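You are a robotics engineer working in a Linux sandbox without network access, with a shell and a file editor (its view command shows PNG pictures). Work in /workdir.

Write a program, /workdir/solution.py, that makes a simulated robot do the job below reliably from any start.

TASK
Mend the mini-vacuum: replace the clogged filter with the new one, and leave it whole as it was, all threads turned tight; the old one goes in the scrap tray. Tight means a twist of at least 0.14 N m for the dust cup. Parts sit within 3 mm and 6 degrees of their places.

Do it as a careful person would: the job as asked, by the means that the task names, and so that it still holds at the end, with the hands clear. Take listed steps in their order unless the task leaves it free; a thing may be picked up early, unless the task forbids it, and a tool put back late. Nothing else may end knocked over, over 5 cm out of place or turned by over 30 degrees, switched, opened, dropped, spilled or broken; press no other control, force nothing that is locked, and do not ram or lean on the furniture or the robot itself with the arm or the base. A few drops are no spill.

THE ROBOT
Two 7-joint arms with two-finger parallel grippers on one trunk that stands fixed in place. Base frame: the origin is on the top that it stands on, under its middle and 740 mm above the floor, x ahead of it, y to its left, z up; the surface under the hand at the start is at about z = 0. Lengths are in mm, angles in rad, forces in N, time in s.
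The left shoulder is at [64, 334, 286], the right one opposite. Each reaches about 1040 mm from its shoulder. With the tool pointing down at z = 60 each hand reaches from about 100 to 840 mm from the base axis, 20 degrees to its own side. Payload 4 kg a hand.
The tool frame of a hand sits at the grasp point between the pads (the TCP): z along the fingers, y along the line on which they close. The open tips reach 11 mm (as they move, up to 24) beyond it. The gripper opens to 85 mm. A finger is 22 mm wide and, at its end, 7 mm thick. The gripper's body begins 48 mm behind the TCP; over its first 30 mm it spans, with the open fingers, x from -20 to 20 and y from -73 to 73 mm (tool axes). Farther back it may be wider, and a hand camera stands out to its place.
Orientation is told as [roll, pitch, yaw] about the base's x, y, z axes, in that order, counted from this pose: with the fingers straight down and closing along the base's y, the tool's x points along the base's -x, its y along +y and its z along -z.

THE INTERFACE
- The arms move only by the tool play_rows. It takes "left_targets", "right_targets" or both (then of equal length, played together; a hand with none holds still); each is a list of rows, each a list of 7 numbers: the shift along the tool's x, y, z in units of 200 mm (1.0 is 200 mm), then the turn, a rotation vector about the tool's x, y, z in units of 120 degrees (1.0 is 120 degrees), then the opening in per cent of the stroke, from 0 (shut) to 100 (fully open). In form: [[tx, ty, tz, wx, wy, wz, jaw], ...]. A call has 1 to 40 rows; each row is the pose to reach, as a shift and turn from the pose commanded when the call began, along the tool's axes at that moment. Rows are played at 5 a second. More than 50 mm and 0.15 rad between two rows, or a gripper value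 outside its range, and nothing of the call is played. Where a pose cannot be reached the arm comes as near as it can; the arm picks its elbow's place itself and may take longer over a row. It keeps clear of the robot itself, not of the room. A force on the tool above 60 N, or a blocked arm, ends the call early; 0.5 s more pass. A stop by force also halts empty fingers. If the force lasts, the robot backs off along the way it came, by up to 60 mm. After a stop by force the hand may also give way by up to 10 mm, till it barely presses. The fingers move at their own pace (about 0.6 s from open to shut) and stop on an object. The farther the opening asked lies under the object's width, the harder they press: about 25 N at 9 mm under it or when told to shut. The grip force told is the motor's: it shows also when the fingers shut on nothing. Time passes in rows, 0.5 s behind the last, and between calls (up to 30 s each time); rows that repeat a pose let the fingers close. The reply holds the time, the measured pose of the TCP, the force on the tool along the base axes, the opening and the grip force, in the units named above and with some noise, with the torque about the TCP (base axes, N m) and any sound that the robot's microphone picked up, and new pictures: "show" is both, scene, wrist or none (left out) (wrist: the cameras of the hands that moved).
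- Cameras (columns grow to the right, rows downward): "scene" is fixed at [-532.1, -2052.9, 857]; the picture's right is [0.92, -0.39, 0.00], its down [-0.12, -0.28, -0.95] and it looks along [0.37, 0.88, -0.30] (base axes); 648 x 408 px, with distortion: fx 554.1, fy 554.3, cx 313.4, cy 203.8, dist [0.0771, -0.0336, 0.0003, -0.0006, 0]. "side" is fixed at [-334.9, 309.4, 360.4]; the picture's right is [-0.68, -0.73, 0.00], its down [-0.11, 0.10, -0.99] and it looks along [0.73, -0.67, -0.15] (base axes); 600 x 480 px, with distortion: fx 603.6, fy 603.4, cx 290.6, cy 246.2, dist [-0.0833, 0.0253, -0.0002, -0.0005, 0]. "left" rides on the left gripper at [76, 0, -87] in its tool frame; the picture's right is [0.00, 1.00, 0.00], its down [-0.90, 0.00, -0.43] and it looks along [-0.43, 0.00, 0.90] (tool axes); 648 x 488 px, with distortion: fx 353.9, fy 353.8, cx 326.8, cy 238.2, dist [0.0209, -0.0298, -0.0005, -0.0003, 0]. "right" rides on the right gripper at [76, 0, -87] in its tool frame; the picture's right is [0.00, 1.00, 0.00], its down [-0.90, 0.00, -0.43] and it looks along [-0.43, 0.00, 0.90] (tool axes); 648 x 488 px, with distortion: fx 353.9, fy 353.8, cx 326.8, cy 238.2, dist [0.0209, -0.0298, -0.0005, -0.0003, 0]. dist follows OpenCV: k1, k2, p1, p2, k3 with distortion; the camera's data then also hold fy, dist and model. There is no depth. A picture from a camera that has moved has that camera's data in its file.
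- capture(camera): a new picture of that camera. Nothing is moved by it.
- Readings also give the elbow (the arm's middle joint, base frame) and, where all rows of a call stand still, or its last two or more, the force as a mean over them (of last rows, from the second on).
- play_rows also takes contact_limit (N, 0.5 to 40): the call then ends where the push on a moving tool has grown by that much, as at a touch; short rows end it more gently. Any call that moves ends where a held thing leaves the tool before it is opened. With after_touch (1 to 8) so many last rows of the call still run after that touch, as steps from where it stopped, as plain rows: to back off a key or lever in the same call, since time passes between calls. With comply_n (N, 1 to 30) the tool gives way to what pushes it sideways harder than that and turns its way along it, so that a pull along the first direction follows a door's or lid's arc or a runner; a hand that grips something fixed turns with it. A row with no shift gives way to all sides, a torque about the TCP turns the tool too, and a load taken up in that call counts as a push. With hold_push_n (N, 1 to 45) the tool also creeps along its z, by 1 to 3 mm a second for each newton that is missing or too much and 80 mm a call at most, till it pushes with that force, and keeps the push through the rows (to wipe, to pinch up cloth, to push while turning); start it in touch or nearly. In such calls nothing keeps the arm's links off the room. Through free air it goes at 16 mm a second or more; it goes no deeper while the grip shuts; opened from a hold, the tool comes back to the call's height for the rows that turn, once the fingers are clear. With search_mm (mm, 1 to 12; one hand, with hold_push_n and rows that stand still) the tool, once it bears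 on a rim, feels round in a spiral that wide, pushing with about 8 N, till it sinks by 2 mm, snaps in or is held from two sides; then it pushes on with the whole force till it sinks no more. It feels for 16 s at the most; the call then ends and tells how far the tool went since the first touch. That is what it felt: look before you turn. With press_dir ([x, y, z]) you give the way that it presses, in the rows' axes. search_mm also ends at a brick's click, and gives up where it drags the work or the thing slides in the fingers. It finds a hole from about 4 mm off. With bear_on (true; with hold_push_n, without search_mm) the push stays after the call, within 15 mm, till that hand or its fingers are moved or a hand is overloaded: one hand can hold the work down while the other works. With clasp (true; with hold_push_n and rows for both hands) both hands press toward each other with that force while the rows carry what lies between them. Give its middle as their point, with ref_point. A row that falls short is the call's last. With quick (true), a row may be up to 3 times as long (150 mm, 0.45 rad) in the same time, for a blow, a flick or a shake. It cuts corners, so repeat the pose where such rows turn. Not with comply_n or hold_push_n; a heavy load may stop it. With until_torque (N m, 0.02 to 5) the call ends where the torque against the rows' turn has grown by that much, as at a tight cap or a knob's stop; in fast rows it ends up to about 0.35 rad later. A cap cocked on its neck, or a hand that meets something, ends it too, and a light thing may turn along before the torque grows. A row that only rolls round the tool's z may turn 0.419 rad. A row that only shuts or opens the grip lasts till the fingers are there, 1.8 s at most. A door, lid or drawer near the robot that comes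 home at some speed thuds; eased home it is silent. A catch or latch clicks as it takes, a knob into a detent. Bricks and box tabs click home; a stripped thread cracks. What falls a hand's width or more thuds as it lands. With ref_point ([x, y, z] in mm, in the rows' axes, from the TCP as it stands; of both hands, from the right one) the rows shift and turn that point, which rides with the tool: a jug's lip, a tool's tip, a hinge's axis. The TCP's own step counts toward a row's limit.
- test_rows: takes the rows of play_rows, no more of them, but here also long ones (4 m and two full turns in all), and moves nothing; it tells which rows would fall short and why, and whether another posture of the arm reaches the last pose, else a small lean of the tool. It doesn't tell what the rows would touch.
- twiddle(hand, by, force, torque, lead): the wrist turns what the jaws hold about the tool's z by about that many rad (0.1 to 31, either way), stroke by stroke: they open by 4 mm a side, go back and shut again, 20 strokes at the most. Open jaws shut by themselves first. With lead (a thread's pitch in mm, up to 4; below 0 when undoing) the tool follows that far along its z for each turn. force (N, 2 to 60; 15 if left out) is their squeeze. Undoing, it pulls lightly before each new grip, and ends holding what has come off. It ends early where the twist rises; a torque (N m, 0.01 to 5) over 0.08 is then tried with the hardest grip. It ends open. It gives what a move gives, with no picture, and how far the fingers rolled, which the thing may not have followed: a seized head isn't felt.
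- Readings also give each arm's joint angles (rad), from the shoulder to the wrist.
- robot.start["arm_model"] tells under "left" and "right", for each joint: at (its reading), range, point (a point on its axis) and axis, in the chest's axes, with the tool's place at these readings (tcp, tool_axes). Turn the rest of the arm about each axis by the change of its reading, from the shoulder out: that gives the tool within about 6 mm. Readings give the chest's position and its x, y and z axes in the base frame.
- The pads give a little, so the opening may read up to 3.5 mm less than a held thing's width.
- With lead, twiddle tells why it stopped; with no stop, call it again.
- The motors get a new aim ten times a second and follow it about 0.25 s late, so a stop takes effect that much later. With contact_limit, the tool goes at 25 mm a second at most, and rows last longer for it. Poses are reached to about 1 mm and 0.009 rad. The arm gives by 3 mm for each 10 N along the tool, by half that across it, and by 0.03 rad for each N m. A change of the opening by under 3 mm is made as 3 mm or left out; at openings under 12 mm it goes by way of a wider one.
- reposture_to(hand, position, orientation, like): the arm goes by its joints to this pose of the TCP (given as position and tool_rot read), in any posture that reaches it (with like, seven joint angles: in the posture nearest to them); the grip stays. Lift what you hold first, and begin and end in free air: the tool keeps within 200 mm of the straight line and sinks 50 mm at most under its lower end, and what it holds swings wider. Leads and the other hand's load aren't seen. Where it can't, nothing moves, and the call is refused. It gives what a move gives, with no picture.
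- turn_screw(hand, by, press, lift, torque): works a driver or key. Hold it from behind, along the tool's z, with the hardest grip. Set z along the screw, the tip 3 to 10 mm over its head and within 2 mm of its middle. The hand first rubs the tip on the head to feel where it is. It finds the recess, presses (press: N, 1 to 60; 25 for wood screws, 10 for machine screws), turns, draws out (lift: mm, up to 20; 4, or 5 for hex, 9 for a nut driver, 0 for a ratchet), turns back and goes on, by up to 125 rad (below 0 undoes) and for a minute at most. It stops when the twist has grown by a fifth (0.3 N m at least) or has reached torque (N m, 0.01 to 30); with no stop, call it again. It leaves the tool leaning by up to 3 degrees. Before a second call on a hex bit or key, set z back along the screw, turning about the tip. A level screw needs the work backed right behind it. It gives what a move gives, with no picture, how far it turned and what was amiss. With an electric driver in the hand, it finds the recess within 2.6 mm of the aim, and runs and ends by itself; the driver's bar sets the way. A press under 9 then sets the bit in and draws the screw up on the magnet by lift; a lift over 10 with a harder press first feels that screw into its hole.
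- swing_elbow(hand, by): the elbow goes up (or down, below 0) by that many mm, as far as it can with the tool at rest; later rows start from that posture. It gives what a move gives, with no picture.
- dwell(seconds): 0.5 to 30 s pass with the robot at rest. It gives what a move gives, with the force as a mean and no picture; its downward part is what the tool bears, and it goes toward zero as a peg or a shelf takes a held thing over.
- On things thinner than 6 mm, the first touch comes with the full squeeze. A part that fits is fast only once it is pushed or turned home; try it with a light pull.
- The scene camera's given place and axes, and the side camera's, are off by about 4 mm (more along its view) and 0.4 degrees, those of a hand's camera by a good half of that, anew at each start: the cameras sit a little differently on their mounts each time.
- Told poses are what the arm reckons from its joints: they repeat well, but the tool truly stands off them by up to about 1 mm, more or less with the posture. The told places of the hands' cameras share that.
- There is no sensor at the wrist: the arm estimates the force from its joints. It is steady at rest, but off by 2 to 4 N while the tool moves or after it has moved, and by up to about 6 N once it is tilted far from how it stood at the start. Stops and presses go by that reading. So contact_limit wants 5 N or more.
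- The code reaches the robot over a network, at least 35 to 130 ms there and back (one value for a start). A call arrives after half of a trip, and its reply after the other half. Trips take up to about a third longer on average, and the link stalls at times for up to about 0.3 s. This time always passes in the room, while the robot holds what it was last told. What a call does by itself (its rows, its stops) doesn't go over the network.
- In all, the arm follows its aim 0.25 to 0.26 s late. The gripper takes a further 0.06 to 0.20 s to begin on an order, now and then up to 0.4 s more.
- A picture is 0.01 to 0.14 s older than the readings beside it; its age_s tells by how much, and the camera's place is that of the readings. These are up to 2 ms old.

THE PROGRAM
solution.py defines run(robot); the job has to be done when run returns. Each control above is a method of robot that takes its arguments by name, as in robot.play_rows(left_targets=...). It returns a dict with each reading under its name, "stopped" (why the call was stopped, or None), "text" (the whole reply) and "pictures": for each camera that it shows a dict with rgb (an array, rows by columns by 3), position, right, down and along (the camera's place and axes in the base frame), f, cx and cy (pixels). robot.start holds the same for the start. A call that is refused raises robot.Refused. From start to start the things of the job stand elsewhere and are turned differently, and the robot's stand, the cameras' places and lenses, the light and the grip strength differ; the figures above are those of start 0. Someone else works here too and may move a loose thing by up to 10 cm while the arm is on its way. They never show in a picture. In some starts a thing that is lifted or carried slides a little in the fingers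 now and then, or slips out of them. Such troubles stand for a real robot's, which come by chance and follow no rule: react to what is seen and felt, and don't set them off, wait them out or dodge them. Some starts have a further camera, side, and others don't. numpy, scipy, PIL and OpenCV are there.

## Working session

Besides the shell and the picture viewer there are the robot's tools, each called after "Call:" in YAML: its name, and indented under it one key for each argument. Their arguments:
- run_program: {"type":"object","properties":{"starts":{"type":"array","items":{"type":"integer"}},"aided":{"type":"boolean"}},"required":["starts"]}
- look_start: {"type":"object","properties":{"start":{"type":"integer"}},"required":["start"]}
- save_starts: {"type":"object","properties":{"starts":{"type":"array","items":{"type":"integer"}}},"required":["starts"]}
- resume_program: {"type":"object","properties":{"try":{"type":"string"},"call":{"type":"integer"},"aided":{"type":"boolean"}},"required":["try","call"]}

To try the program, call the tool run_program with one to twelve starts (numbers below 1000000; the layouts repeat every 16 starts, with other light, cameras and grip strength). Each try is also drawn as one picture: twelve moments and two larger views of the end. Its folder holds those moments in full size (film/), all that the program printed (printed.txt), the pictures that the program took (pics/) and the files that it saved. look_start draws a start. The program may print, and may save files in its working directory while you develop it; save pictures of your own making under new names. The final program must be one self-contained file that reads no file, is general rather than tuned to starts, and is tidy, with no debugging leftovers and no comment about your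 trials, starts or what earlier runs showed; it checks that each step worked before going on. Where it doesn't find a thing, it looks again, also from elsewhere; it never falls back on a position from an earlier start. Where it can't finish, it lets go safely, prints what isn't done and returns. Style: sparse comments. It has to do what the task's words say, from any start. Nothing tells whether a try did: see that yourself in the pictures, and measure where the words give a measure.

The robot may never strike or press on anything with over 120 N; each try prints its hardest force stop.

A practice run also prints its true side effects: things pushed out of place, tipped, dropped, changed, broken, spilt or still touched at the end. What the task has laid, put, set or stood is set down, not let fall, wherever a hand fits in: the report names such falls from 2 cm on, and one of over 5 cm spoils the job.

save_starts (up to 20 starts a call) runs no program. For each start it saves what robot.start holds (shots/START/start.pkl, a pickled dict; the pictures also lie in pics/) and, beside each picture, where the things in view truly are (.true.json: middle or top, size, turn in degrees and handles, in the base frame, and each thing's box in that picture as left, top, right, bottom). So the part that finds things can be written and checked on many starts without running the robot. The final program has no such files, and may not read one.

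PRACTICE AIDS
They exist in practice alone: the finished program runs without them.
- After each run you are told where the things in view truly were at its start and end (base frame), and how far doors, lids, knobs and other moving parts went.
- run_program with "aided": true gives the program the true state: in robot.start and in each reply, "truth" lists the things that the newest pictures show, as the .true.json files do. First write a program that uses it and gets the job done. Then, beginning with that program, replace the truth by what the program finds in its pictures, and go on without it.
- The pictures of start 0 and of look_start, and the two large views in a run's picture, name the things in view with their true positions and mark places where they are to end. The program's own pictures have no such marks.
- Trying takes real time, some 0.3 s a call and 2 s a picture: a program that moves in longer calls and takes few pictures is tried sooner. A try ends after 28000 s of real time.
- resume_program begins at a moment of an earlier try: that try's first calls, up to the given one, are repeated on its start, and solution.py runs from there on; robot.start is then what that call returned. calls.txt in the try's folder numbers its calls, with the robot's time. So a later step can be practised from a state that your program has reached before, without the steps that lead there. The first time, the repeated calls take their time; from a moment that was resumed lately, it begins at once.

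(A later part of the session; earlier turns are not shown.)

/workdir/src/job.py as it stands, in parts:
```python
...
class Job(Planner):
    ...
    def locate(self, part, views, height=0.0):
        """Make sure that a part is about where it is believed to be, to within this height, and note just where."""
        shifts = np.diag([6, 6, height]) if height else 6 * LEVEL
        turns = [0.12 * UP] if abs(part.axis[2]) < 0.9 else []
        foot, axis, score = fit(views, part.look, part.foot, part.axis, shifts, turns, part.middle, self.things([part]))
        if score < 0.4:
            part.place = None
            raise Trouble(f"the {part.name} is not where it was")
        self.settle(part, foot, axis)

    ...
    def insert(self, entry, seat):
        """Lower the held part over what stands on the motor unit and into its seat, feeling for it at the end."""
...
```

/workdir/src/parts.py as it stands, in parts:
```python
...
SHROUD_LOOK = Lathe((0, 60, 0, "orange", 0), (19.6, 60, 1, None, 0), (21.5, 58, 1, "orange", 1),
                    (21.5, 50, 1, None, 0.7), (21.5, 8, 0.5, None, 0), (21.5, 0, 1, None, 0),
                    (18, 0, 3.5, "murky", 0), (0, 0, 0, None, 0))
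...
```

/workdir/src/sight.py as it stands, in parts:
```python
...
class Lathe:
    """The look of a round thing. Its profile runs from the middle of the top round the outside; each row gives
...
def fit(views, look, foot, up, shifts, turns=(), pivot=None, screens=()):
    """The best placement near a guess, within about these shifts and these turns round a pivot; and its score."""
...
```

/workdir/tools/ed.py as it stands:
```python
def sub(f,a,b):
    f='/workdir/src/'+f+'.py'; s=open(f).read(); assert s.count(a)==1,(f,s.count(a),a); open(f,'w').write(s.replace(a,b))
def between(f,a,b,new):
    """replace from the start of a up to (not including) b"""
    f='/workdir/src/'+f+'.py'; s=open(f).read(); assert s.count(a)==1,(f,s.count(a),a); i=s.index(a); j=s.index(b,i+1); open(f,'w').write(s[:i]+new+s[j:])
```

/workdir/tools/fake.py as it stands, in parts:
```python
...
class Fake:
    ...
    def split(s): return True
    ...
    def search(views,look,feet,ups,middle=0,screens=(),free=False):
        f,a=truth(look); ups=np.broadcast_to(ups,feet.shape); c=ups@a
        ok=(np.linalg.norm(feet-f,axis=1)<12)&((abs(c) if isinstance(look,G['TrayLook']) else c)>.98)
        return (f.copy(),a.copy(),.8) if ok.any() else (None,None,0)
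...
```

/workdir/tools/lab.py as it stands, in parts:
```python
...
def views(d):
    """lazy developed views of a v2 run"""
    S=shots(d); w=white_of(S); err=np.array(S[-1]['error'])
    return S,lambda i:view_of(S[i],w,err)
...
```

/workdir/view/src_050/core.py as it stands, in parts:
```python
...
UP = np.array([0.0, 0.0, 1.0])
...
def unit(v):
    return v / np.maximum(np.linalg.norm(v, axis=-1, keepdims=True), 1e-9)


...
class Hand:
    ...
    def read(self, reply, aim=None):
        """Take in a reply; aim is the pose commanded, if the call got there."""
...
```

```bash
cd /workdir && sed -n 340,660p src/job.py; cat src/dev.py
```

```text
    def round_out(self, centre):
        """The grip squashes the empty sleeve. Let out on the filter's cap, it takes the cap in and then stays round."""
        right = self.right
        rest = self.upright_at(centre + SET_BACK * level(right.aim[3])[:2], FILTER_TOP)
        right.move(raised(rest, 8), step=8, rest=1)
        right.trim(raised(rest, 8))
        right.move(raised(rest, -1.5), step=1.5, contact_limit=5)
        self.check_held()
        right.play(np.array([right.aim] * 5), LIGHT_GRIP)
        right.move(raised(right.aim, -2.5), step=1)
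        right.grip(0)
        self.check_held()

    def hook(self, centre, side):
        """Poses that put the round sleeve over the filter's cap at a slant, which centres it, and straighten it."""
        ahead = level(self.right.aim[3])[:2]
        return np.array([self.upright_at(centre + side * out * ahead, FILTER_TOP + up, side * lean)
                         for out, up, lean in HOOK])

    def hook_on(self, centre):
        right, hooks = self.right, np.array([self.hook(centre, side) for side in (1, -1)])
        clear, *way = hooks[np.argmin(self.rate_on_stand(self.sleeve, hooks[:, 0]))]
        right.move(clear, step=8, turn=0.08, rest=1)
        right.trim(clear)
        right.move(*way, step=2.5, turn=0.05, contact_limit=8)
        self.check_held()

    def hook_further(self, centre):
        """Go on with a sleeve that has tipped and caught the cap by its low side; pulled off, it drags the filter."""
        right, sleeve = self.right, self.sleeve
        way = self.hook(centre, np.copysign(1, sleeve.axis @ level(right.aim[3])))[2:]
        caught = right.opening >= LIGHT_GRIP and sleeve.foot[2] - sleeve.radius * sleeve.lean < FILTER_TOP - 2
        if not (caught and np.isfinite(self.rate_on_stand(sleeve, way)).all()):
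            return False
        right.move(*way, step=2.5, turn=0.05, contact_limit=8)
        self.check_held()
        return True

    def over_cap(self):
        sleeve = self.sleeve
        self.watch_held()
        highest = sleeve.foot[2] + sleeve.radius * sleeve.lean
        return self.right.opening >= LIGHT_GRIP and sleeve.lean < 0.2 and highest < FILTER_TOP - 1

    def slip_over(self, centre):
        """Get the sleeve's mouth over the filter's cap, see that it is, and slide it down."""
        right, sleeve = self.right, self.sleeve
        if right.opening < LIGHT_GRIP:
            self.round_out(centre)
        else:
            self.hook_on(centre)
        if not (self.over_cap() or self.hook_further(centre) and self.over_cap()):
            return False
        home = self.upright_at(centre, sleeve.seat)
        right.move(self.upright_at(centre, sleeve.foot[2]), step=2, turn=0.05)
        right.move(raised(home, max(NECK + 1 - tip_height(home, right.opening), -1)), step=4, contact_limit=8)
        self.check_held()
        return right.pose[2] - home[2] < 32

    def fit_on(self):
        part = self.held
        for _ in range(3):
            poses, cost = self.placings(part, STAND, self.in_hand)
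            if part is self.cup:
                # Begun at this heading, the thread's fixed length ends with the nozzle pointing as it did.
                cost = cost + 20 * abs(wrap(part.spin + poses[:, 3] - THREAD))
            self.go_above(poses, cost, sighting=True)
            entry, seat = self.sight_seat(self.watch_held())
            if self.slip_over(seat) if part is self.sleeve else self.insert(entry, seat):
                break
            self.rise()
            self.watch_held()
        else:
            raise Trouble(f"the {part.name} does not go home")
        self.let_go()
        part.foot, part.axis = np.r_[seat, part.seat], UP
        self.locate(part, [self.eyes.look()], 0 if part is self.cup else 9)

    def put(self, place):
        part = self.held
        planned = self.go_above(*self.placings(part, place, self.in_hand))
        foot, axis = planned[:3] + axes(planned) @ self.in_hand[0], axes(planned) @ self.in_hand[1]
        lean, spot = slant(self.in_hand) - planned[4], (foot + part.length / 2 * axis) * [1, 1, 0]
        view = self.watch_held()
        if place == TRAY:
            self.tray = self.eyes.check_tray(view, self.tray, part.solids())
            if self.tray is None:
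                raise Trouble("the scrap tray is not where it was")
        pose = carrying(foot[None], planned[3:4], self.in_hand, lean)[0]
        free = place == TRAY or self.eyes.still_bare(view, spot, part.radius + 2, part.solids())
        if not (free and self.lower(pose)):
            self.taken_spots.append(cylinder(spot, 20, 60))
            raise Trouble(f"something is in the way of the {part.name}")
        self.let_go()
        if abs(axis[2]) > 0.9:
            foot, axis = foot - part.radius * abs(np.sin(lean)) * UP, np.sign(axis[2]) * UP
        part.foot, part.axis = foot, axis
        self.locate(part, [self.eyes.look()])

    def set_aside(self):
        self.rise()
        for place in ASIDE[:-1]:
            with suppress(NoWay):
                return self.put(place)
        return self.put(ASIDE[-1])

    def advance(self, part, goal):
        """Take a part to its goal, or a step toward it; one that has fallen there is set down anew, if it can be."""
        step = self.next_step(part, goal)
        if step is None and part.place == goal:
            part.fallen = False
            return
        if step is None:
            part, step = self.blocker(part, goal)
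        place, *grip = step
        if part.place == TABLE and place in ASIDE:
            self.awkward_spots.append(part.middle)
        self.grasp(part, lambda: self.choose_grasp(part, place, *grip), *grip)
        self.lift()
        if place == STAND:
            self.fit_on()
        else:
            self.put(place)

    def recover(self, trouble):
        """After a mishap, get the right hand clear; gives up after many."""
        self.mishaps.append(str(trouble))
        if isinstance(trouble, Stranded) or len(self.mishaps) > 12 or self.mishaps.count(str(trouble)) > 4:
            raise trouble
        print(f"Trying again: {trouble}.")
        if not self.held and self.gate:
            self.right.grip(self.gape)
        try:
            self.rise()
        except Trouble as further:
            self.recover(further)

    def arrange(self, *goals):
        """Bring parts to their places in this order, going back to any that turns out not to be there."""
        for _ in range(len(goals) + 20):
            try:
                if self.tray is None:
                    self.seek_tray()
                if self.held:
                    self.set_aside()
                self.release_motor()
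                lost = [part for part in self.parts if part.place is None]
                pending = [(part, place) for part, place in goals
                           if part.place != place or place == TRAY and part.fallen]
                if lost:
                    self.seek(lost[0])
                elif pending:
                    self.advance(*pending[0])
                else:
                    return
            except Trouble as trouble:
                self.recover(trouble)
        raise Stranded("the parts do not stay where they are put")

    # ---- the thread

    def wound(self, roll):
        """Poses on the cup in which the last joint stands near this angle."""
        poses, cost = self.grasps(self.cup, self.cup.gape)
        return poses, np.where(np.isinf(cost), np.inf, abs(self.right.posture(poses)[4] - roll))

    def take_cup(self, roll):
        """Hold the motor unit and grip the cup on it."""
        self.hold_motor()
        self.grasp(self.cup, lambda: self.wound(roll), self.cup.gape)
        self.in_hand = self.in_hand[0], -UP

    def twist(self, angle, pitch, **options):
        """Turn the held cup about its axis, stroke by stroke; returns the angle turned."""
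        cup, right, way, turned = self.cup, self.right, np.sign(angle), 0.0

        def helix(by, pitch):
            angles = np.linspace(0, by, int(abs(by) / 0.14) + 2)[1:]
            feet = cup.foot + angles[:, None] * pitch / (2 * np.pi) * UP
            return carrying(feet, right.aim[3] + angles, self.in_hand)

        while abs(angle - turned) > DEG:
            begin, room = right.aim[3], 2.7 - way * right.posture(right.aim)[4]
            if room < min(1, abs(angle - turned)):
                right.grip(68)
                right.play(helix(-way * min(5.4 - room, abs(angle - turned) + 1), 0))
                right.grip(CUP_GRIP)
                cup.spin += begin - right.aim[3]
                continue
            stop = right.play(helix(way * min(room, abs(angle - turned)), pitch), **options)
            turned += right.aim[3] - begin
            cup.foot = cup.foot + (right.aim[3] - begin) * pitch / (2 * np.pi) * UP
            if stop:
                break
        return turned

    def unscrew(self):
        """Ends with the cup free in the right hand, or fallen from it."""
        cup, angle = self.cup, THREAD + 50 * DEG
        while True:
            try:
                self.take_cup(-2.6)
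                angle = max(angle - self.twist(angle, PITCH), np.pi)
                cup.seat = CUP_SEAT + PITCH * TURNS
                if not self.comes_free():
                    self.let_go()
                    self.settle(cup, np.r_[self.stand, cup.seat], UP)
                    raise Trouble("the dust cup is still on its thread")
                self.rise()
                self.watch_held()
                return
            except Trouble as trouble:
                self.recover(trouble)
                self.release_motor()
                if cup.place is None:
                    self.seek(cup)
                if cup.place != STAND:
                    return

    def screw_on(self):
        """Returns whether the thread ran its length and came tight."""
        cup, right = self.cup, self.right
        self.take_cup(2.6)
        cup.foot = cup.foot - UP
        turned = -self.twist(45 * DEG - THREAD, PITCH, until_torque=0.3)
        reply = right.call("twiddle", by=14, force=25, lead=PITCH, torque=TORQUE)
        turned += reply["fingers rolled"]
        self.let_go()
        cup.seat, cup.spin = CUP_SEAT, 0.0
        self.settle(cup, np.r_[self.stand, cup.seat], UP)
        return "rose to the torque" in (reply["stopped"] or "") and turned > THREAD - 90 * DEG

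    def close_up(self):
        cup = self.cup
        while True:
            self.arrange(*[(part, STAND) for part in (self.new, self.sleeve, self.shroud, cup)])
            try:
                came_tight = self.screw_on()
                self.release_motor()
                views = self.overview(self.stand) or [self.eyes.look()]
                self.locate(cup, views, 6)
                self.tight = came_tight and cup.place == STAND
                if self.tight:
                    return views
                self.settle(cup, np.r_[self.stand, cup.seat], UP)
                self.recover(Trouble("the dust cup has not come down tight"))
                self.unscrew()
            except Trouble as trouble:
                self.recover(trouble)

    # ---- the job

    def mend(self):
        cup, shroud, sleeve, old, new = self.parts
        self.ready_left()
        self.survey()
        self.unscrew()
        self.arrange((cup, TABLE), (shroud, TABLE), (sleeve, TABLE), (old, TRAY))
        views = self.close_up()
        self.nozzle_off = not self.eyes.shows(views, cup.foot + (cup.length - 6) * UP, "dark")
        try:
            self.locate(old, views)
        except Trouble as trouble:
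            self.recover(trouble)
        self.arrange((old, TRAY))
        if self.undone():
            raise Stranded("the vacuum is not whole")

    def empty_right(self):
        with suppress(Exception):
            if self.held:
                self.set_aside()
        if self.held:
            self.right.move(raised(self.right.aim, 20 - self.right.aim[2]), step=4, contact_limit=6)
            self.let_go()

    def clear_right(self):
        if self.gate:
            self.right.grip(self.gape)
        self.gate = 330
        self.rise()

    def retire(self):
        """Leave both hands empty, open and clear; a step that fails does not keep the others from being tried."""
        for step in (self.empty_right, self.clear_right, self.release_motor):
            with suppress(Exception):
                step()

    def undone(self):
        missing = [f"the {part.name} is not in its seat" for part in (self.new, self.sleeve, self.shroud, self.cup)
                   if part.place != STAND]
        if not self.tight:
            missing.append("the dust cup has not been turned tight")
        if self.nozzle_off:
            missing.append("the nozzle is not on the dust cup")
        if self.old.place != TRAY:
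            missing.append("the clogged filter is not in the scrap tray")
        return missing


def run(robot):
    job = Job(robot)
    try:
        job.mend()
        print("Done: the new filter is in, the dust cup is tight and the old filter is in the scrap tray.")
    except Exception as trouble:
        print(f"Stopped, because {trouble}.")
        print(f"Not done: {'; '.join(job.undone()) or 'the last check'}.")
    job.retire()


# ---------------- dev shim
import json as _json, time as _time, traceback as _tb, sys as _sys, os as _os
DROPS=False
_f1=lambda v:' '.join(f'{x:.1f}' for x in v); _f2=lambda v:' '.join(f'{x:.2f}' for x in v)
class _Log:
    def __init__(s, robot):
        s._r=robot; s.start=robot.start; s.Refused=robot.Refused; s.n=0; s.shots={}; s.was={}; s.t=0; s.job=None; s.drop=None; s.takes=0
    def __getattr__(s, name):
        f=getattr(s._r,name)
        def g(**kw):
            who=[]; fr=_sys._getframe(1)
            while fr is not None and len(who)<12:
                if fr.f_code.co_name not in('play','move','call','g','w','run','shot','look','<listcomp>','<lambda>','can_follow','<module>','_run') and fr.f_code.co_filename==_sys._getframe(0).f_code.co_filename: who.append(fr.f_code.co_name)
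                fr=fr.f_back
            who='<'.join(who[:2])
            if s.drop and name=='play_rows' and 'right_targets' in kw and s.job.held and s.job.held.name.startswith(s.drop[0][0]) and s.takes>=s.drop[0][1] and who.startswith(s.drop[0][2]):
                rows=kw['right_targets']; k=max(1,int(len(rows)*s.drop[0][3])); s.drop.pop(0); print('INJECTED drop at row',k,'of',len(rows),who)
                f(right_targets=[r[:6]+[r[6] if i<k-1 else 100] for i,r in enumerate(rows[:k+1])]); s.n+=2
                r=f(right_targets=[[0,0,0,0,0,0,rows[0][6]]]*2); r['stopped']='the held thing left the tool'
            else:
                try: r=f(**kw)
                except s.Refused as e:
                    print(f'REFUSED {name} {who}: {e}'); raise
                s.n+=1
            if name=='capture':
                s.shots[s.n]={'who':who,'truth':r.get('truth'),'cam':kw['camera'],'reply':s.last,'error':list(s.job.eyes.error)}
                ch=[]
                for t in r.get('truth') or []:
                    if 'centre' not in t: continue
                    o=s.was.get(t['name']); s.was[t['name']]=t
                    if o is not None and (np.abs(np.subtract(o['centre'],t['centre'])).max()>1.5 or abs(o.get('tilt',0)-t.get('tilt',0))>1) and 'cloth' not in t['name'] and ('nozzle' not in t['name'] or t.get('tilt',0)>3):
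                        ch.append(f"{t['name']} {[int(x) for x in t['centre']]} y{t['yaw']:.0f} t{t.get('tilt')}")
                print(f'{s.n} PIC#{len(s.shots)-1} {who}', '; '.join(ch))
            elif name=='test_rows':
                if 'fall short' in r['text']: print(f"{s.n} test {who}: {r['text'][:200]}")
            else:
                h=kw.get('hand') or ('left' if 'left_targets' in kw else 'right'); s.t=r['t']
                s.last={k:v for k,v in r.items() if k.startswith(('left_','right_'))}
                if name=='twiddle': print('   keys',[k for k in r if not k.startswith(('left_','right_'))])
                extra=[x for x in r['text'].split('\n') if not x.startswith(('left_','right_','chest','t:')) and 'joints allow' not in x]
                print(f"{s.n} t{r['t']:.0f} {h[0].upper()} {'' if name=='play_rows' else name} {who} p[{_f1(r[h+'_position'])}] r[{_f2(r[h+'_tool_rot'])}] F[{_f1(r[h+'_ft_force'])}] o{r[h+'_opening']} ff{r[h+'_finger_force']} q7 {r[h+'_joint angles'][6]:.1f}", *[x.replace('the force on the tool changed by as much as was asked','TOUCH').split('; the commanded pose')[0] for x in extra])
            return r
        return g
_L=None; _scores=[]
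def _spy(owner,name,after):
    f=owner[name] if isinstance(owner,dict) else getattr(owner,name)
    def w(*a,**k):
        n=len(_scores); r=None
        try: r=f(*a,**k); return r
        finally:
            try: after(a,r,_scores[n:])
            except Exception as e: print('   spy',name,repr(e))
    owner.__setitem__(name,w) if isinstance(owner,dict) else setattr(owner,name,w)
def _err(p):
    t=_L.was.get(p.name)
    if p.foot is None: return 'none'
    o=f'{p.place} at[{_f1(p.foot)}]'+(f' ax[{_f2(p.axis)}]' if p.axis[2]<.9999 else '')
    if t is None: return o
    return o+f" err[{_f1(p.foot+p.axis*(50 if p.nozzle else p.height/2)-t['centre'])}] t{t['tilt']}"
_spy(globals(),'fit',lambda a,r,s:_scores.append(r[2]))
_spy(globals(),'search',lambda a,r,s:print('   search',len(a[2]),f'{r[2]:.2f}',r[0] is not None and _f1(r[0])+' | '+_f2(r[1])))
_spy(Eyes,'calibrate',lambda a,r,s:print(f'   calib {r:.2f}',_f1(a[0].error*[1,1,1,57.3,57.3,57.3]),_f1(a[2].foot)))
_spy(Job,'locate',lambda a,r,s:print('   locate',a[1].name,_f2(s),_err(a[1])))
_spy(Job,'find',lambda a,r,s:print('   find',a[1].name,r,_err(a[1])))
_spy(Job,'watch_held',lambda a,r,s:print('   held',a[0].held and a[0].held.name,_f2(s),f'in[{_f1(a[0].in_hand[0])}] slant{slant(a[0].in_hand)/DEG:.1f}',a[0].held and _err(a[0].held)))
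_spy(Job,'sight_seat',lambda a,r,s:print('   seat',_f2(s),r and _f1(r[1]),r and _f1(r[0]-r[1])))
for _n in('insert','slip_over'): _spy(Job,_n,lambda a,r,s:print('   insert',a[0].held and a[0].held.name,r,'off',a[0].held and _f1(a[0].right.pose[:3]+a[0].right.rotation@a[0].in_hand[0]-np.r_[a[-1],a[0].held.seat])))
_spy(Job,'lower',lambda a,r,s:print('   lower',r,'off',_f1(a[0].right.pose[:3]-a[1][:3])))
_spy(Job,'twist',lambda a,r,s:print(f'   twist {a[1]/DEG:.0f} -> {r/DEG:.0f}'))
_spy(Job,'grasp',lambda a,r,s:setattr(_L,'takes',_L.takes+1))
def _mend(s,f=Job.mend):
    try: f(s)
    except Exception: _tb.print_exc(file=_sys.stdout); raise
Job.mend=_mend
_spy(Job,'__init__',lambda a,r,s:setattr(_L,'job',a[0]))
_run=run
def run(robot):
    global _L
    _L=L=_Log(robot); t0=_time.time(); c0=_time.process_time(); out=_sys.stdout; _sys.stdout=open('log.txt','w',1); err=''
    if DROPS:
        dice=np.random.default_rng(); L.drop=DROPS(dice); print('   plan',L.drop)
    try: _run(L)
    except Exception as e:
        _tb.print_exc(file=_sys.stdout); err=repr(e)[:150]
    _json.dump(L.shots,open('shots.json','w')); _json.dump([x.tolist() for x in L.job.eyes.mount],open('mount.json','w'))
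    _sys.stdout.close(); _sys.stdout=out
    said=[x.strip().replace('Trying again: ','')[:70] for x in open('log.txt') if x.startswith(('Try','Stop','Done','INJ'))]
    print(f'calls {L.n} sim {L.t:.0f} real {_time.time()-t0:.0f} cpu {_time.process_time()-c0:.0f}',err,' | '.join(x[:5] if x[:4]=='Done' else x for x in [x for x in said[:-5] if x[:3]=='INJ']+said[-5:]))
```

```bash
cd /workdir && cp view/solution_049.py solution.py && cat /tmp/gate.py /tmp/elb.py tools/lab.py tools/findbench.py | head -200
```

```text
import sys; sys.path.insert(0,'/workdir/tools')
from scene import *
ims=[]
for run,i,f,a in (('051_start519',46,[392,-340,60],-UP),('051_start528',52,[180,-284.2,0],UP)):
    S,V=views('/workdir/runs/'+run); f=np.array(f,float)
    for k in (i-1,i):
        v=V(k); ims.append(draw(v,[(SHROUD_LOOK,f,a)],f+30*a,130 if k==i else 130,320))
        print(run,k,S[k]['who'],'edge %.2f share %.2f'%tuple(x[0] for x in edge_match(v,SHROUD_LOOK,f[None],a[None],0,())),'colour %.2f'%colour_match(v,SHROUD_LOOK,f[None],a[None])[0])
sheet(ims,4)
import sys,glob; sys.path.insert(0,'/workdir/tools')
from scene import *
J=Job(Rb(0)); rows=[]
for d in sorted(glob.glob('/workdir/runs/0[345]*_start*')):
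    if int(d.split('/')[-1][:3])<41 or not os.path.exists(d+'/shots.json'): continue
    S=json.load(open(d+'/shots.json')); bad='Trying' in open(d+'/log.txt').read()
    for k,s in S.items():
        r=s['reply']
        if not r: continue
        J.right.read(r); e,w,sw,b,ro=J.right.posture(J.right.pose); E=np.array(r['right_elbow'])
        rows.append((d[-12:],k,s['who'],np.linalg.norm(E-e),E[2],e[2],J.right.pose[4]/DEG,sw,b,r['right_joint angles'],bad))
dev=np.array([r[3] for r in rows]); print(len(rows),'dev pct',np.percentile(dev,[50,90,99,99.9]),'lowest',np.sort([r[4] for r in rows])[:12])
seen=set()
for r in sorted(rows,key=lambda r:-r[3]):
    if r[0] in seen or r[3]<170: continue
    seen.add(r[0]); print(r[0],r[1],r[2][:14],'dev %.0f z %.0f/%.0f tilt %.0f sw %.2f bend %.2f'%r[3:9],np.round(r[9],1),r[10])
"""offline vision bench"""
import sys,types,time; sys.path.insert(0,'/workdir/tools')
from data import *
def src(*names): return ''.join(open(f'/workdir/src/{n}.py').read() for n in names)
m=types.ModuleType('sol'); sys.modules['sol']=m; G=m.__dict__
import os
exec(compile(src('core','sight','parts','eyes','plan','job'),'sol','exec'),G)
globals().update({k:v for k,v in G.items() if not k.startswith('__')})
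np.set_printoptions(precision=2,suppress=True,linewidth=200)
def mount_of(d):
    if os.path.exists(d+'/mount.json'): return tuple(np.array(x) for x in json.load(open(d+'/mount.json')))
    s=shots(d)[0]; p=load(s['file']); r=s['reply']; R=Rotation.from_euler('xyz',r['right_tool_rot']).as_matrix()@DOWNWARD
    return np.array([75.7,0,-86.5]),R.T@camera_axes(p)
_m={}
def view_of(s,white=None,mount=None):
    d=s['file'].split('/pics')[0]
    if d not in _m: _m[d]=mount_of(d)
    v=View(load(s['file']),_m[d],np.array(s['reply']['right_position']),s['reply']['right_opening'])
    if mount is not None: v.correct(mount)
    if white is not None: v.develop(white)
    return v
def white_of(S): return table_colour([load(s['file']) for s in S[:4]])
def draw(v,items,c=None,w=None,size=480,mask=True):
    im=(255*(v.picture['rgb'][:,:,::-1]/255.)**.65).astype(np.uint8).copy()
    if mask: im[(cv2.dilate(v.clear,np.ones((3,3)))-v.clear)>0]=(255,0,255)
    if c is None: o=np.zeros(2); k=1
    else:
        u=v.project(np.asarray(c,float)).round().astype(int); u=np.clip(u,0,[647,487]); im=cv2.copyMakeBorder(im,300,300,300,300,0)[u[1]+300-w:u[1]+300+w,u[0]+300-w:u[0]+300+w]; k=size/(2*w); o=u-w-.5
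        im=cv2.resize(im,(size,size),interpolation=cv2.INTER_CUBIC)
    for look,f,a in items:
        P,T,W=look.edges(np.array([f],float),np.array([a],float),v.eye)
        for p,x in zip((v.project(P[0])-o)*k-.5,W[0]):
            if x>.1: cv2.circle(im,tuple((p*16).round().astype(int)),20 if k>1.5 else 10,(0,255,0),-1,cv2.LINE_AA,4)
    return im
def sheet(ims,cols,out='/workdir/view/a.png'):
    ims=list(ims)+[ims[0]*0]*(-len(ims)%cols); cv2.imwrite(out,np.vstack([np.hstack(ims[i:i+cols]) for i in range(0,len(ims),cols)]))
def views(d):
    """lazy developed views of a v2 run"""
    S=shots(d); w=white_of(S); err=np.array(S[-1]['error'])
    return S,lambda i:view_of(S[i],w,err)
def marks(d,pat):
    """picture numbers that precede log lines matching pat"""
    import re; n=None; out=[]
    for l in open(d+'/log.txt'):
        m=re.search(r'PIC#(\d+)',l)
        if m: n=int(m[1])
        elif re.search(pat,l): out.append((n,l.strip()))
    return out
"""find() on recorded overviews of fallen parts: python3 tools/findbench.py k n [name]"""
import sys,pickle; sys.path.insert(0,'/workdir/tools')
from scene import *
C=pickle.load(open('/tmp/cases.pkl','rb')); k,n=int(sys.argv[1]),int(sys.argv[2]); only=sys.argv[3] if len(sys.argv)>3 else ''
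for d,g,name,t,T in [c for c in C if only in c[2]][k::n]:
    run=d.split('/')[-1]; line=first(run,f'PIC#{g[-1]} '); J,S,V,pic=state(run,line+1)
    vs=[V(i) for i in g]; p=[p for p in J.parts if p.name==name][0]; p.place=None; p.foot=np.r_[J.stand,100]
    sc=[]; f0=G['search']
    def spy(*a,**k): r=f0(*a,**k); sc.append(r[2]); return r
    G['search']=spy; t0=time.time()
    centre=np.mean([v.tcp[:2] for v in vs],0); ok=J.find(p,vs,centre); G['search']=f0
    o=''
    if ok:
        c=p.foot+p.axis*(50 if p.nozzle else p.height/2); e=np.linalg.norm(c-t['centre']); tilt=np.degrees(np.arccos(p.axis[2]))
        dy=(np.degrees(np.arctan2(p.axis[1],p.axis[0]))-t['yaw']+90+180)%360-180
        o=f'err {e:.1f} tilt {tilt:.0f}/{t["tilt"]} dyaw {dy:.0f}'
        nxt=g[-1]+1
        if nxt<len(S) and S[nxt]['who'].startswith('approach'):
            o+=' close %.2f'%fit([V(nxt)],p.look,p.foot,p.axis,6*LEVEL,[.12*UP] if abs(p.axis[2])<.9 else [],p.middle,J.things([p]))[2]
    print(run[:3]+run[9:],g[0],name[:4],' '.join(f'{s:.2f}' for s in sc),ok,o,flush=True)
```

```bash
cd /workdir && cat tools/scene.py | head -60; python3 /tmp/gate.py | head; ls /tmp/cases.pkl
```

```text
"""rebuild the planner's state from a dev log up to a line"""
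import sys,re,pickle; sys.path.insert(0,'/workdir/tools')
from lab import *
import lab
class Rb:
    class Refused(Exception): pass
    def __init__(s,i): s.start=pickle.load(open(f'/workdir/shots/{i%16}/start.pkl','rb'))
def state(run,line):
    d='/workdir/runs/'+run; J=Job(Rb(int(run.split('start')[1]))); S,V=views(d); L=open(d+'/log.txt').read().split('\n')[:line]; pic=0
    for l in L:
        m=re.match(r'   calib .* (\S+) (\S+) \S+$',l)
        if m: J.stand=np.array([float(m[1]),float(m[2])])
        m=re.search(r'PIC#(\d+)',l)
        if m: pic=int(m[1])
    for p in J.parts[:4]: p.place,p.foot,p.axis=STAND,np.r_[J.stand,p.seat],UP
    for s in S[:pic+1]:
        for t in s['truth'] or []:
            if t['name']=='scrap': J.tray=np.r_[t['top'][:2],t['yaw']*DEG]
    for l in L:
        m=re.match(r'   (?:locate|find|held) (\w+ \w+) .*?(\w+) at\[([^\]]*)\](?: ax\[([^\]]*)\])?',l)
        if m:
            p=[p for p in J.parts if p.name==m[1]][0]; p.place=None if m[2] in('None','hand') else m[2]; p.foot=np.array(m[3].split(),float); p.axis=unit(np.array(m[4].split(),float)) if m[4] else UP
    J.left.pose=J.left.unwound([530,190,440,160*DEG,HOLD_TILT]); J.eyes.table_views=[V(i) for i in range(4)]; J.eyes.white=white_of(S)
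    return J,S,V,pic
def first(run,pat,k=0):
    return [i for i,l in enumerate(open(f'/workdir/runs/{run}/log.txt')) if re.search(pat,l)][k]
051_start519 45 approach<grasp edge 0.20 share 0.97 colour 0.56
051_start519 46 approach<grasp edge 0.25 share 1.00 colour 0.51
051_start528 51 approach<grasp edge 0.58 share 1.00 colour 0.41
051_start528 52 approach<grasp edge 0.49 share 1.00 colour 0.23
/tmp/cases.pkl
```

View /workdir/view/a.png

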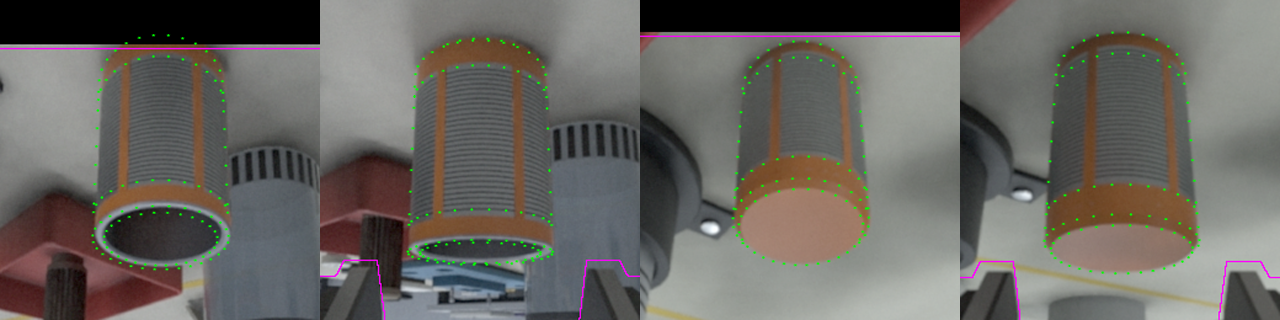

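```bash
cd /workdir && nproc && cat > /tmp/loc.py <<'EOF'
import sys,glob,re,collections; sys.path.insert(0,'/workdir/tools')
import numpy as np
sc=collections.defaultdict(list)
for d in sorted(glob.glob('/workdir/runs/0[45]*_start*')):
    try: L=open(d+'/log.txt').read().split('\n')
    except Exception: continue
    who=''
    for l in L:
        m=re.search(r'PIC#(\d+) (\w+)',l)
        if m: pic,who=int(m[1]),m[2]
        m=re.match(r'   locate (\w+ \w+) ([\d.]+) (\w+) at\[([^\]]*)\](?: ax\[([^\]]*)\])? err\[([^\]]*)\] t(\S+)',l)
        if m:
            e=np.linalg.norm(np.array(m[6].split(),float)); sc[m[1]].append((float(m[2]),e,d[-12:],pic,who,m[3],m[7]))
for k,v in sc.items():
    g=np.array([x[0] for x in v if x[1]<6]); b=np.array([x[0] for x in v if x[1]>=6])
    print(k,len(g),np.percentile(g,[0,1,5,25,50]).round(2),'| wrong',len(b),np.sort(b)[::-1][:14])
    for x in sorted([x for x in v if x[1]<6])[:6]: print('    ',x[0],round(x[1],1),*x[2:])
EOF
python3 /tmp/loc.py | head -60
```

```text
2
dust cup 727 [0.3  0.55 0.61 0.67 0.74] | wrong 3 [0.08 0.05 0.05]
     0.3 3.3 048_start432 15 approach None 81
     0.48 1.2 048_start436 56 put table 90
     0.51 0.9 047_start430 49 put table 90
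     0.52 0.7 046_start401 8 approach stand 0
     0.53 0.2 046_start401 7 approach stand 0
     0.53 0.4 047_start430 45 approach table 90
mesh shroud 583 [0.27 0.37 0.66 0.85 0.93] | wrong 8 [0.79 0.58 0.47 0.08 0.06 0.05 0.05 0.04]
     0.27 4.8 051_start527 50 put None 90
     0.35 0.6 051_start528 52 approach None 0
     0.37 0.4 051_start528 70 approach None 0
     0.37 0.7 051_start528 76 approach None 0
     0.37 2.7 051_start519 64 approach None 180
     0.37 3.2 051_start519 70 approach None 180
foam sleeve 860 [0.48 0.59 0.75 0.86 0.98] | wrong 7 [0.68 0.61 0.51 0.38 0.07 0.05 0.05]
     0.48 4.8 045_start204 66 approach table 79
     0.5 3.6 045_start204 73 approach table 81
     0.5 4.0 045_start204 69 approach table 81
     0.5 4.8 045_start204 65 approach table 79
     0.53 3.9 045_start204 71 approach table 81
     0.55 4.5 045_start204 64 approach table 79
clogged filter 405 [0.59 0.65 0.68 0.77 0.82] | wrong 4 [0.63 0.54 0.41 0.27]
     0.59 1.8 050_start518 65 overview tray 90
     0.61 0.9 051_start519 23 approach stand 0
     0.61 1.5 051_start526 52 overview tray 0
     0.63 1.2 050_start516 55 overview tray 90
     0.65 0.2 048_start439 23 approach stand 0
     0.65 0.2 045_start308 25 watch_held stand 0
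new filter 341 [0.21 0.34 0.59 0.72 0.77] | wrong 8 [0.45 0.44 0.44 0.42 0.4  0.34 0.23 0.15]
     0.21 4.6 047_start422 34 approach None 90
     0.21 5.8 047_start422 44 approach None 90
     0.23 6.0 047_start422 39 approach None 90
     0.29 5.3 047_start422 59 approach None 90
     0.42 1.8 047_start421 42 approach table 90
     0.42 3.4 050_start519 30 overview table 0
```

```bash
cd /workdir && cat >> /tmp/loc.py <<'EOF'
print()
for k,v in sc.items():
    for x in sorted([x for x in v if x[1]>=6 and x[0]>.1]): print(k,x[0],round(x[1],1),*x[2:])
import pickle; pickle.dump(dict(sc),open('/tmp/loc.pkl','wb'))
EOF
python3 /tmp/loc.py | tail -21
cat > /tmp/shl.py <<'EOF'
import sys,glob,re; sys.path.insert(0,'/workdir/tools')
from scene import *
LOOKS={'old':SHROUD_LOOK,
 'band':Lathe((0, 60, 0, "orange", 0), (19.6, 60, 1, None, 0), (21.5, 58, 1, "orange", 1),(21.5, 50, 1, None, 0.7), (21.5, 6.5, 1, "orange", 1), (21.5, 0, 1, None, 0),(18, 0, 3.5, "murky", 0), (0, 0, 0, None, 0)),
 'band2':Lathe((0, 60, 0, "orange", 0), (19.6, 60, 1.3, None, 0), (21.5, 58, 0.4, "orange", 1),(21.5, 50, 1, None, 0.7), (21.5, 6.5, 1, "orange", 1), (21.5, 0, 1, None, 0),(18, 0, 3.5, "murky", 0), (0, 0, 0, None, 0)),
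}
rows=[]
for d in sorted(glob.glob('/workdir/runs/05[01]*_start*'))+sorted(glob.glob('/workdir/runs/048_start*')):
    L=open(d+'/log.txt').read().split('\n'); S,V=views(d)
    for l in L:
        m=re.search(r'PIC#(\d+) (\w+)',l)
        if m: pic,who=int(m[1]),m[2]
        m=re.match(r'   (locate|held) mesh shroud ([\d. ]+) (?:in\[.*?\] slant\S+ )?(\w+) at\[([^\]]*)\](?: ax\[([^\]]*)\])? err\[([^\]]*)\] t(\S+)',l)
        if m and who!='overview':
            e=np.linalg.norm(np.array(m[6].split(),float))
            if e>6: continue
            f=np.array(m[4].split(),float); a=unit(np.array(m[5].split(),float)) if m[5] else UP
            t=[t for t in S[pic]['truth'] or [] if t['name']=='mesh shroud']
            if not t: continue
            v=V(pic); r=[]
            for k,look in LOOKS.items():
                ff,aa,s=fit([v],look,f,a,np.diag([6,6,3]),[.12*UP] if abs(a[2])<.9 else [],f+30*a); r.append((s,*(ff+30*aa-t[0]['centre'])))
            rows.append((d[-12:],pic,who,m[1],int(float(m[7])),r))
pickle.dump(rows,open('/tmp/shl.pkl','wb'))
for kind in ('locate','held'):
  for tl in ((0,30),(30,150),(150,181)):
    R=np.array([r[5] for r in rows if r[3]==kind and tl[0]<=r[4]<tl[1]])
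    if len(R):
        for i,k in enumerate(LOOKS): print(kind,tl,len(R),k,np.percentile(R[:,i,0],[0,5,50]).round(2),'err mean',R[:,i,1:].mean(0),'sd',R[:,i,1:].std(0))
EOF
time python3 /tmp/shl.py | head -30
```

```text
     0.42 3.4 050_start519 30 overview table 0

mesh shroud 0.47 8.1 051_start527 59 put table 0
mesh shroud 0.58 6.6 047_start418 58 approach perched 0
mesh shroud 0.79 6.0 047_start418 57 approach perched 0
foam sleeve 0.38 42.5 045_start253 50 fit_on None 45
foam sleeve 0.51 7.1 040_start240 42 approach perched 0
foam sleeve 0.61 6.8 040_start240 41 approach perched 0
foam sleeve 0.68 6.3 040_start240 40 fit_on perched 0
clogged filter 0.27 18.7 045_start270 67 approach None 60
clogged filter 0.41 18.7 045_start270 64 watch_held perched 60
clogged filter 0.54 11.8 048_start440 55 overview tray 90
clogged filter 0.63 12.1 050_start513 55 overview tray 90
new filter 0.15 54.1 051_start525 13 overview None 90
new filter 0.23 6.7 047_start422 49 approach None 90
new filter 0.34 17.3 046_start400 46 approach None 0
new filter 0.4 7.8 046_start405 43 approach table 90
new filter 0.42 7.8 046_start405 41 approach table 90
new filter 0.44 7.7 046_start405 42 approach table 90
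new filter 0.44 14.6 046_start400 44 approach perched 0
new filter 0.45 17.3 046_start400 45 approach perched 0
locate (0, 30) 216 old [0.41 0.65 0.93] err mean [-0.22  0.   -0.38] sd [0.47 0.61 0.81]
locate (0, 30) 216 band [0.49 0.62 0.85] err mean [-0.27 -0.04 -0.46] sd [0.47 0.62 0.81]
locate (0, 30) 216 band2 [0.51 0.63 0.82] err mean [-0.17  0.07  0.48] sd [0.51 0.7  1.51]
locate (30, 150) 16 old [0.27 0.53 0.79] err mean [-0.04  0.1  -0.64] sd [0.86 1.17 1.06]
locate (30, 150) 16 band [0.34 0.59 0.83] err mean [-0.18  0.25  0.09] sd [0.83 0.94 0.84]
locate (30, 150) 16 band2 [0.34 0.59 0.84] err mean [-0.2   0.27  0.09] sd [0.87 0.94 0.85]
locate (150, 181) 10 old [0.56 0.57 0.65] err mean [ 0.59  0.18 -1.15] sd [0.68 1.21 0.42]
locate (150, 181) 10 band [0.66 0.66 0.71] err mean [ 0.27 -0.27 -1.38] sd [0.37 0.67 0.16]
locate (150, 181) 10 band2 [0.65 0.65 0.71] err mean [ 0.25 -0.29 -1.39] sd [0.41 0.72 0.16]
held (0, 30) 118 old [0.45 0.49 0.6 ] err mean [-0.08 -0.05 -0.27] sd [0.51 0.61 1.  ]
held (0, 30) 118 band [0.46 0.51 0.61] err mean [-0.02 -0.01 -0.23] sd [0.49 0.58 0.99]
held (0, 30) 118 band2 [0.47 0.52 0.63] err mean [-0.02 -0.01 -0.21] sd [0.49 0.59 0.98]
held (30, 150) 8 old [0.57 0.6  0.82] err mean [ 0.03  0.24 -0.37] sd [0.72 1.05 2.14]
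held (30, 150) 8 band [0.6  0.62 0.75] err mean [-0.06  0.38 -0.08] sd [0.61 1.11 2.15]
held (30, 150) 8 band2 [0.59 0.61 0.75] err mean [-0.14  0.41 -0.07] sd [0.6  1.09 2.09]
real	2m47.701s
user	2m46.434s
sys	0m0.719s
```

```bash
cd /workdir && python3 - <<'EOF'
import sys; sys.path.insert(0,'tools')
from ed import *
sub('parts','''(21.5, 50, 1, None, 0.7), (21.5, 8, 0.5, None, 0), (21.5, 0, 1, None, 0),''','''(21.5, 50, 1, None, 0.7), (21.5, 6.5, 1, "orange", 1), (21.5, 0, 1, None, 0),''')
sub('job','''        if score < 0.4:
            part.place = None''','''        if score < 0.33:
            part.place = None''')
EOF
python3 /tmp/elb.py | head -40; ls runs/051_start525; cat runs/051_start525/printed.txt | head -20
```

```text
4937 dev pct [ 14.44  63.17 201.63 341.66] lowest [291.  316.1 369.2 396.8 397.1 399.  407.9 425.9 428.  435.1 435.9 450.2]
046_start407 276 overview<round dev 456 z 569/639 tilt 0 sw 0.00 bend 1.73 [-2.4 -0.8 -0.3  2.  -0.2  2.  -0. ] True
047_start430 325 approach<grasp dev 391 z 548/702 tilt -0 sw 0.00 bend 1.10 [ 2.6 -0.9  0.9  2.2  0.7  1.6  1.3] True
051_start525 165 approach<grasp dev 369 z 291/545 tilt -49 sw 0.64 bend 1.25 [-0.7  1.6 -1.5  1.7  0.7  1.3  1.4] True
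046_start400 165 overview<round dev 313 z 608/701 tilt 0 sw 0.00 bend 1.53 [-0.   0.7 -2.2  1.8  0.6  1.8  1. ] True
051_start526 204 overview<round dev 298 z 610/706 tilt -0 sw 0.00 bend 1.52 [ 0.1  0.7 -2.1  1.7  0.6  1.8  1.1] True
046_start411 47 watch_held<put dev 297 z 542/680 tilt -0 sw 0.00 bend 0.88 [-2.4 -0.9 -1.6  1.9 -0.9  1.4  0.8] True
048_start442 46 watch_held<put dev 296 z 533/673 tilt -1 sw 0.00 bend 0.88 [-2.6 -0.9 -1.6  1.8 -1.   1.4  0.9] True
048_start436 243 put<advance dev 287 z 509/639 tilt -52 sw 1.55 bend 0.88 [-0.9  1.  -1.2  2.3 -1.1 -0.1  2.4] True
043_start254 24 survey<mend dev 265 z 632/699 tilt 0 sw 0.00 bend 1.24 [-1.  -0.6 -0.9  2.1 -0.5  1.5 -1.8] True
045_start246 326 approach<grasp dev 263 z 369/513 tilt -50 sw 0.63 bend 1.37 [-0.6  1.4 -1.2  1.4  0.4  1.3  1.8] True
047_start416 117 overview<round dev 239 z 633/664 tilt -0 sw 0.00 bend 1.65 [ 2.5 -0.6  0.4  2.   0.2  1.7  1. ] True
051_start522 195 put<advance dev 230 z 510/594 tilt -56 sw 1.39 bend 0.97 [ 0.2  1.   1.   2.4 -1.7  1.7  3. ] True
051_start528 265 overview<round dev 223 z 635/660 tilt -0 sw 0.00 bend 1.67 [-1.  -0.6 -0.4  1.9 -0.2  1.7 -1.3] True
047_start421 183 put<advance dev 221 z 563/640 tilt -50 sw 1.54 bend 0.85 [ 0.4  0.9 -1.   2.4  1.7  1.6 -2.9] True
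045_start308 119 fit_on<advance dev 220 z 649/691 tilt -17 sw 0.01 bend 0.76 [-0.8 -0.5 -0.8  2.3 -0.6  1.   0.9] True
045_start270 261 put<set_aside dev 220 z 591/667 tilt -20 sw 0.37 bend 0.89 [-1.8 -0.7 -1.9  2.  -0.4  0.9 -1.5] True
051_start519 259 approach<grasp dev 214 z 461/547 tilt 50 sw 0.47 bend 1.36 [ 3.  -1.2  2.2  1.7  1.   1.8 -0.2] True
045_start253 163 fit_on<advance dev 201 z 656/690 tilt -13 sw 0.02 bend 0.85 [-0.9 -0.5 -0.7  2.3 -0.5  1.   0.7] True
046_start403 27 survey<mend dev 190 z 665/698 tilt -0 sw 0.00 bend 1.25 [-0.8 -0.4 -0.9  2.1 -0.3  1.4 -2. ] True
045_start266 327 watch_held<lif dev 183 z 491/561 tilt -40 sw 0.39 bend 1.43 [ 0.8  1.   1.   1.5 -0.2  1.4 -2.1] True
048_start434 27 survey<mend dev 183 z 667/699 tilt 0 sw 0.00 bend 1.24 [-0.7 -0.4 -0.9  2.1 -0.3  1.4 -2. ] True
051_start527 216 approach<grasp dev 179 z 532/583 tilt 50 sw 0.63 bend 0.77 [ 1.1  1.  -0.7  2.5  0.9  1.2 -0.6] True
048_start441 211 approach<grasp dev 176 z 630/677 tilt 30 sw 0.55 bend 0.80 [-0.7 -0.6 -2.1  2.4 -0.1  0.7  1.3] True
045_start265 163 fit_on<advance dev 174 z 658/682 tilt -13 sw 0.03 bend 0.89 [-0.4 -0.5 -0.6  2.4 -0.4  1.   0.8] False
calls.txt
film
film.png
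log.txt
mount.json
pics
printed.txt
shots.json
solution.py
calls 337 sim 689 real 965 cpu 212  the fingers met something beside the new filter. | the mesh shroud is not where it was. | INJECTED drop at row 18 of 22 travel<go_above | the mesh shroud slipped out of the fingers. | Stopped, because the mesh shroud is not to be seen.
```

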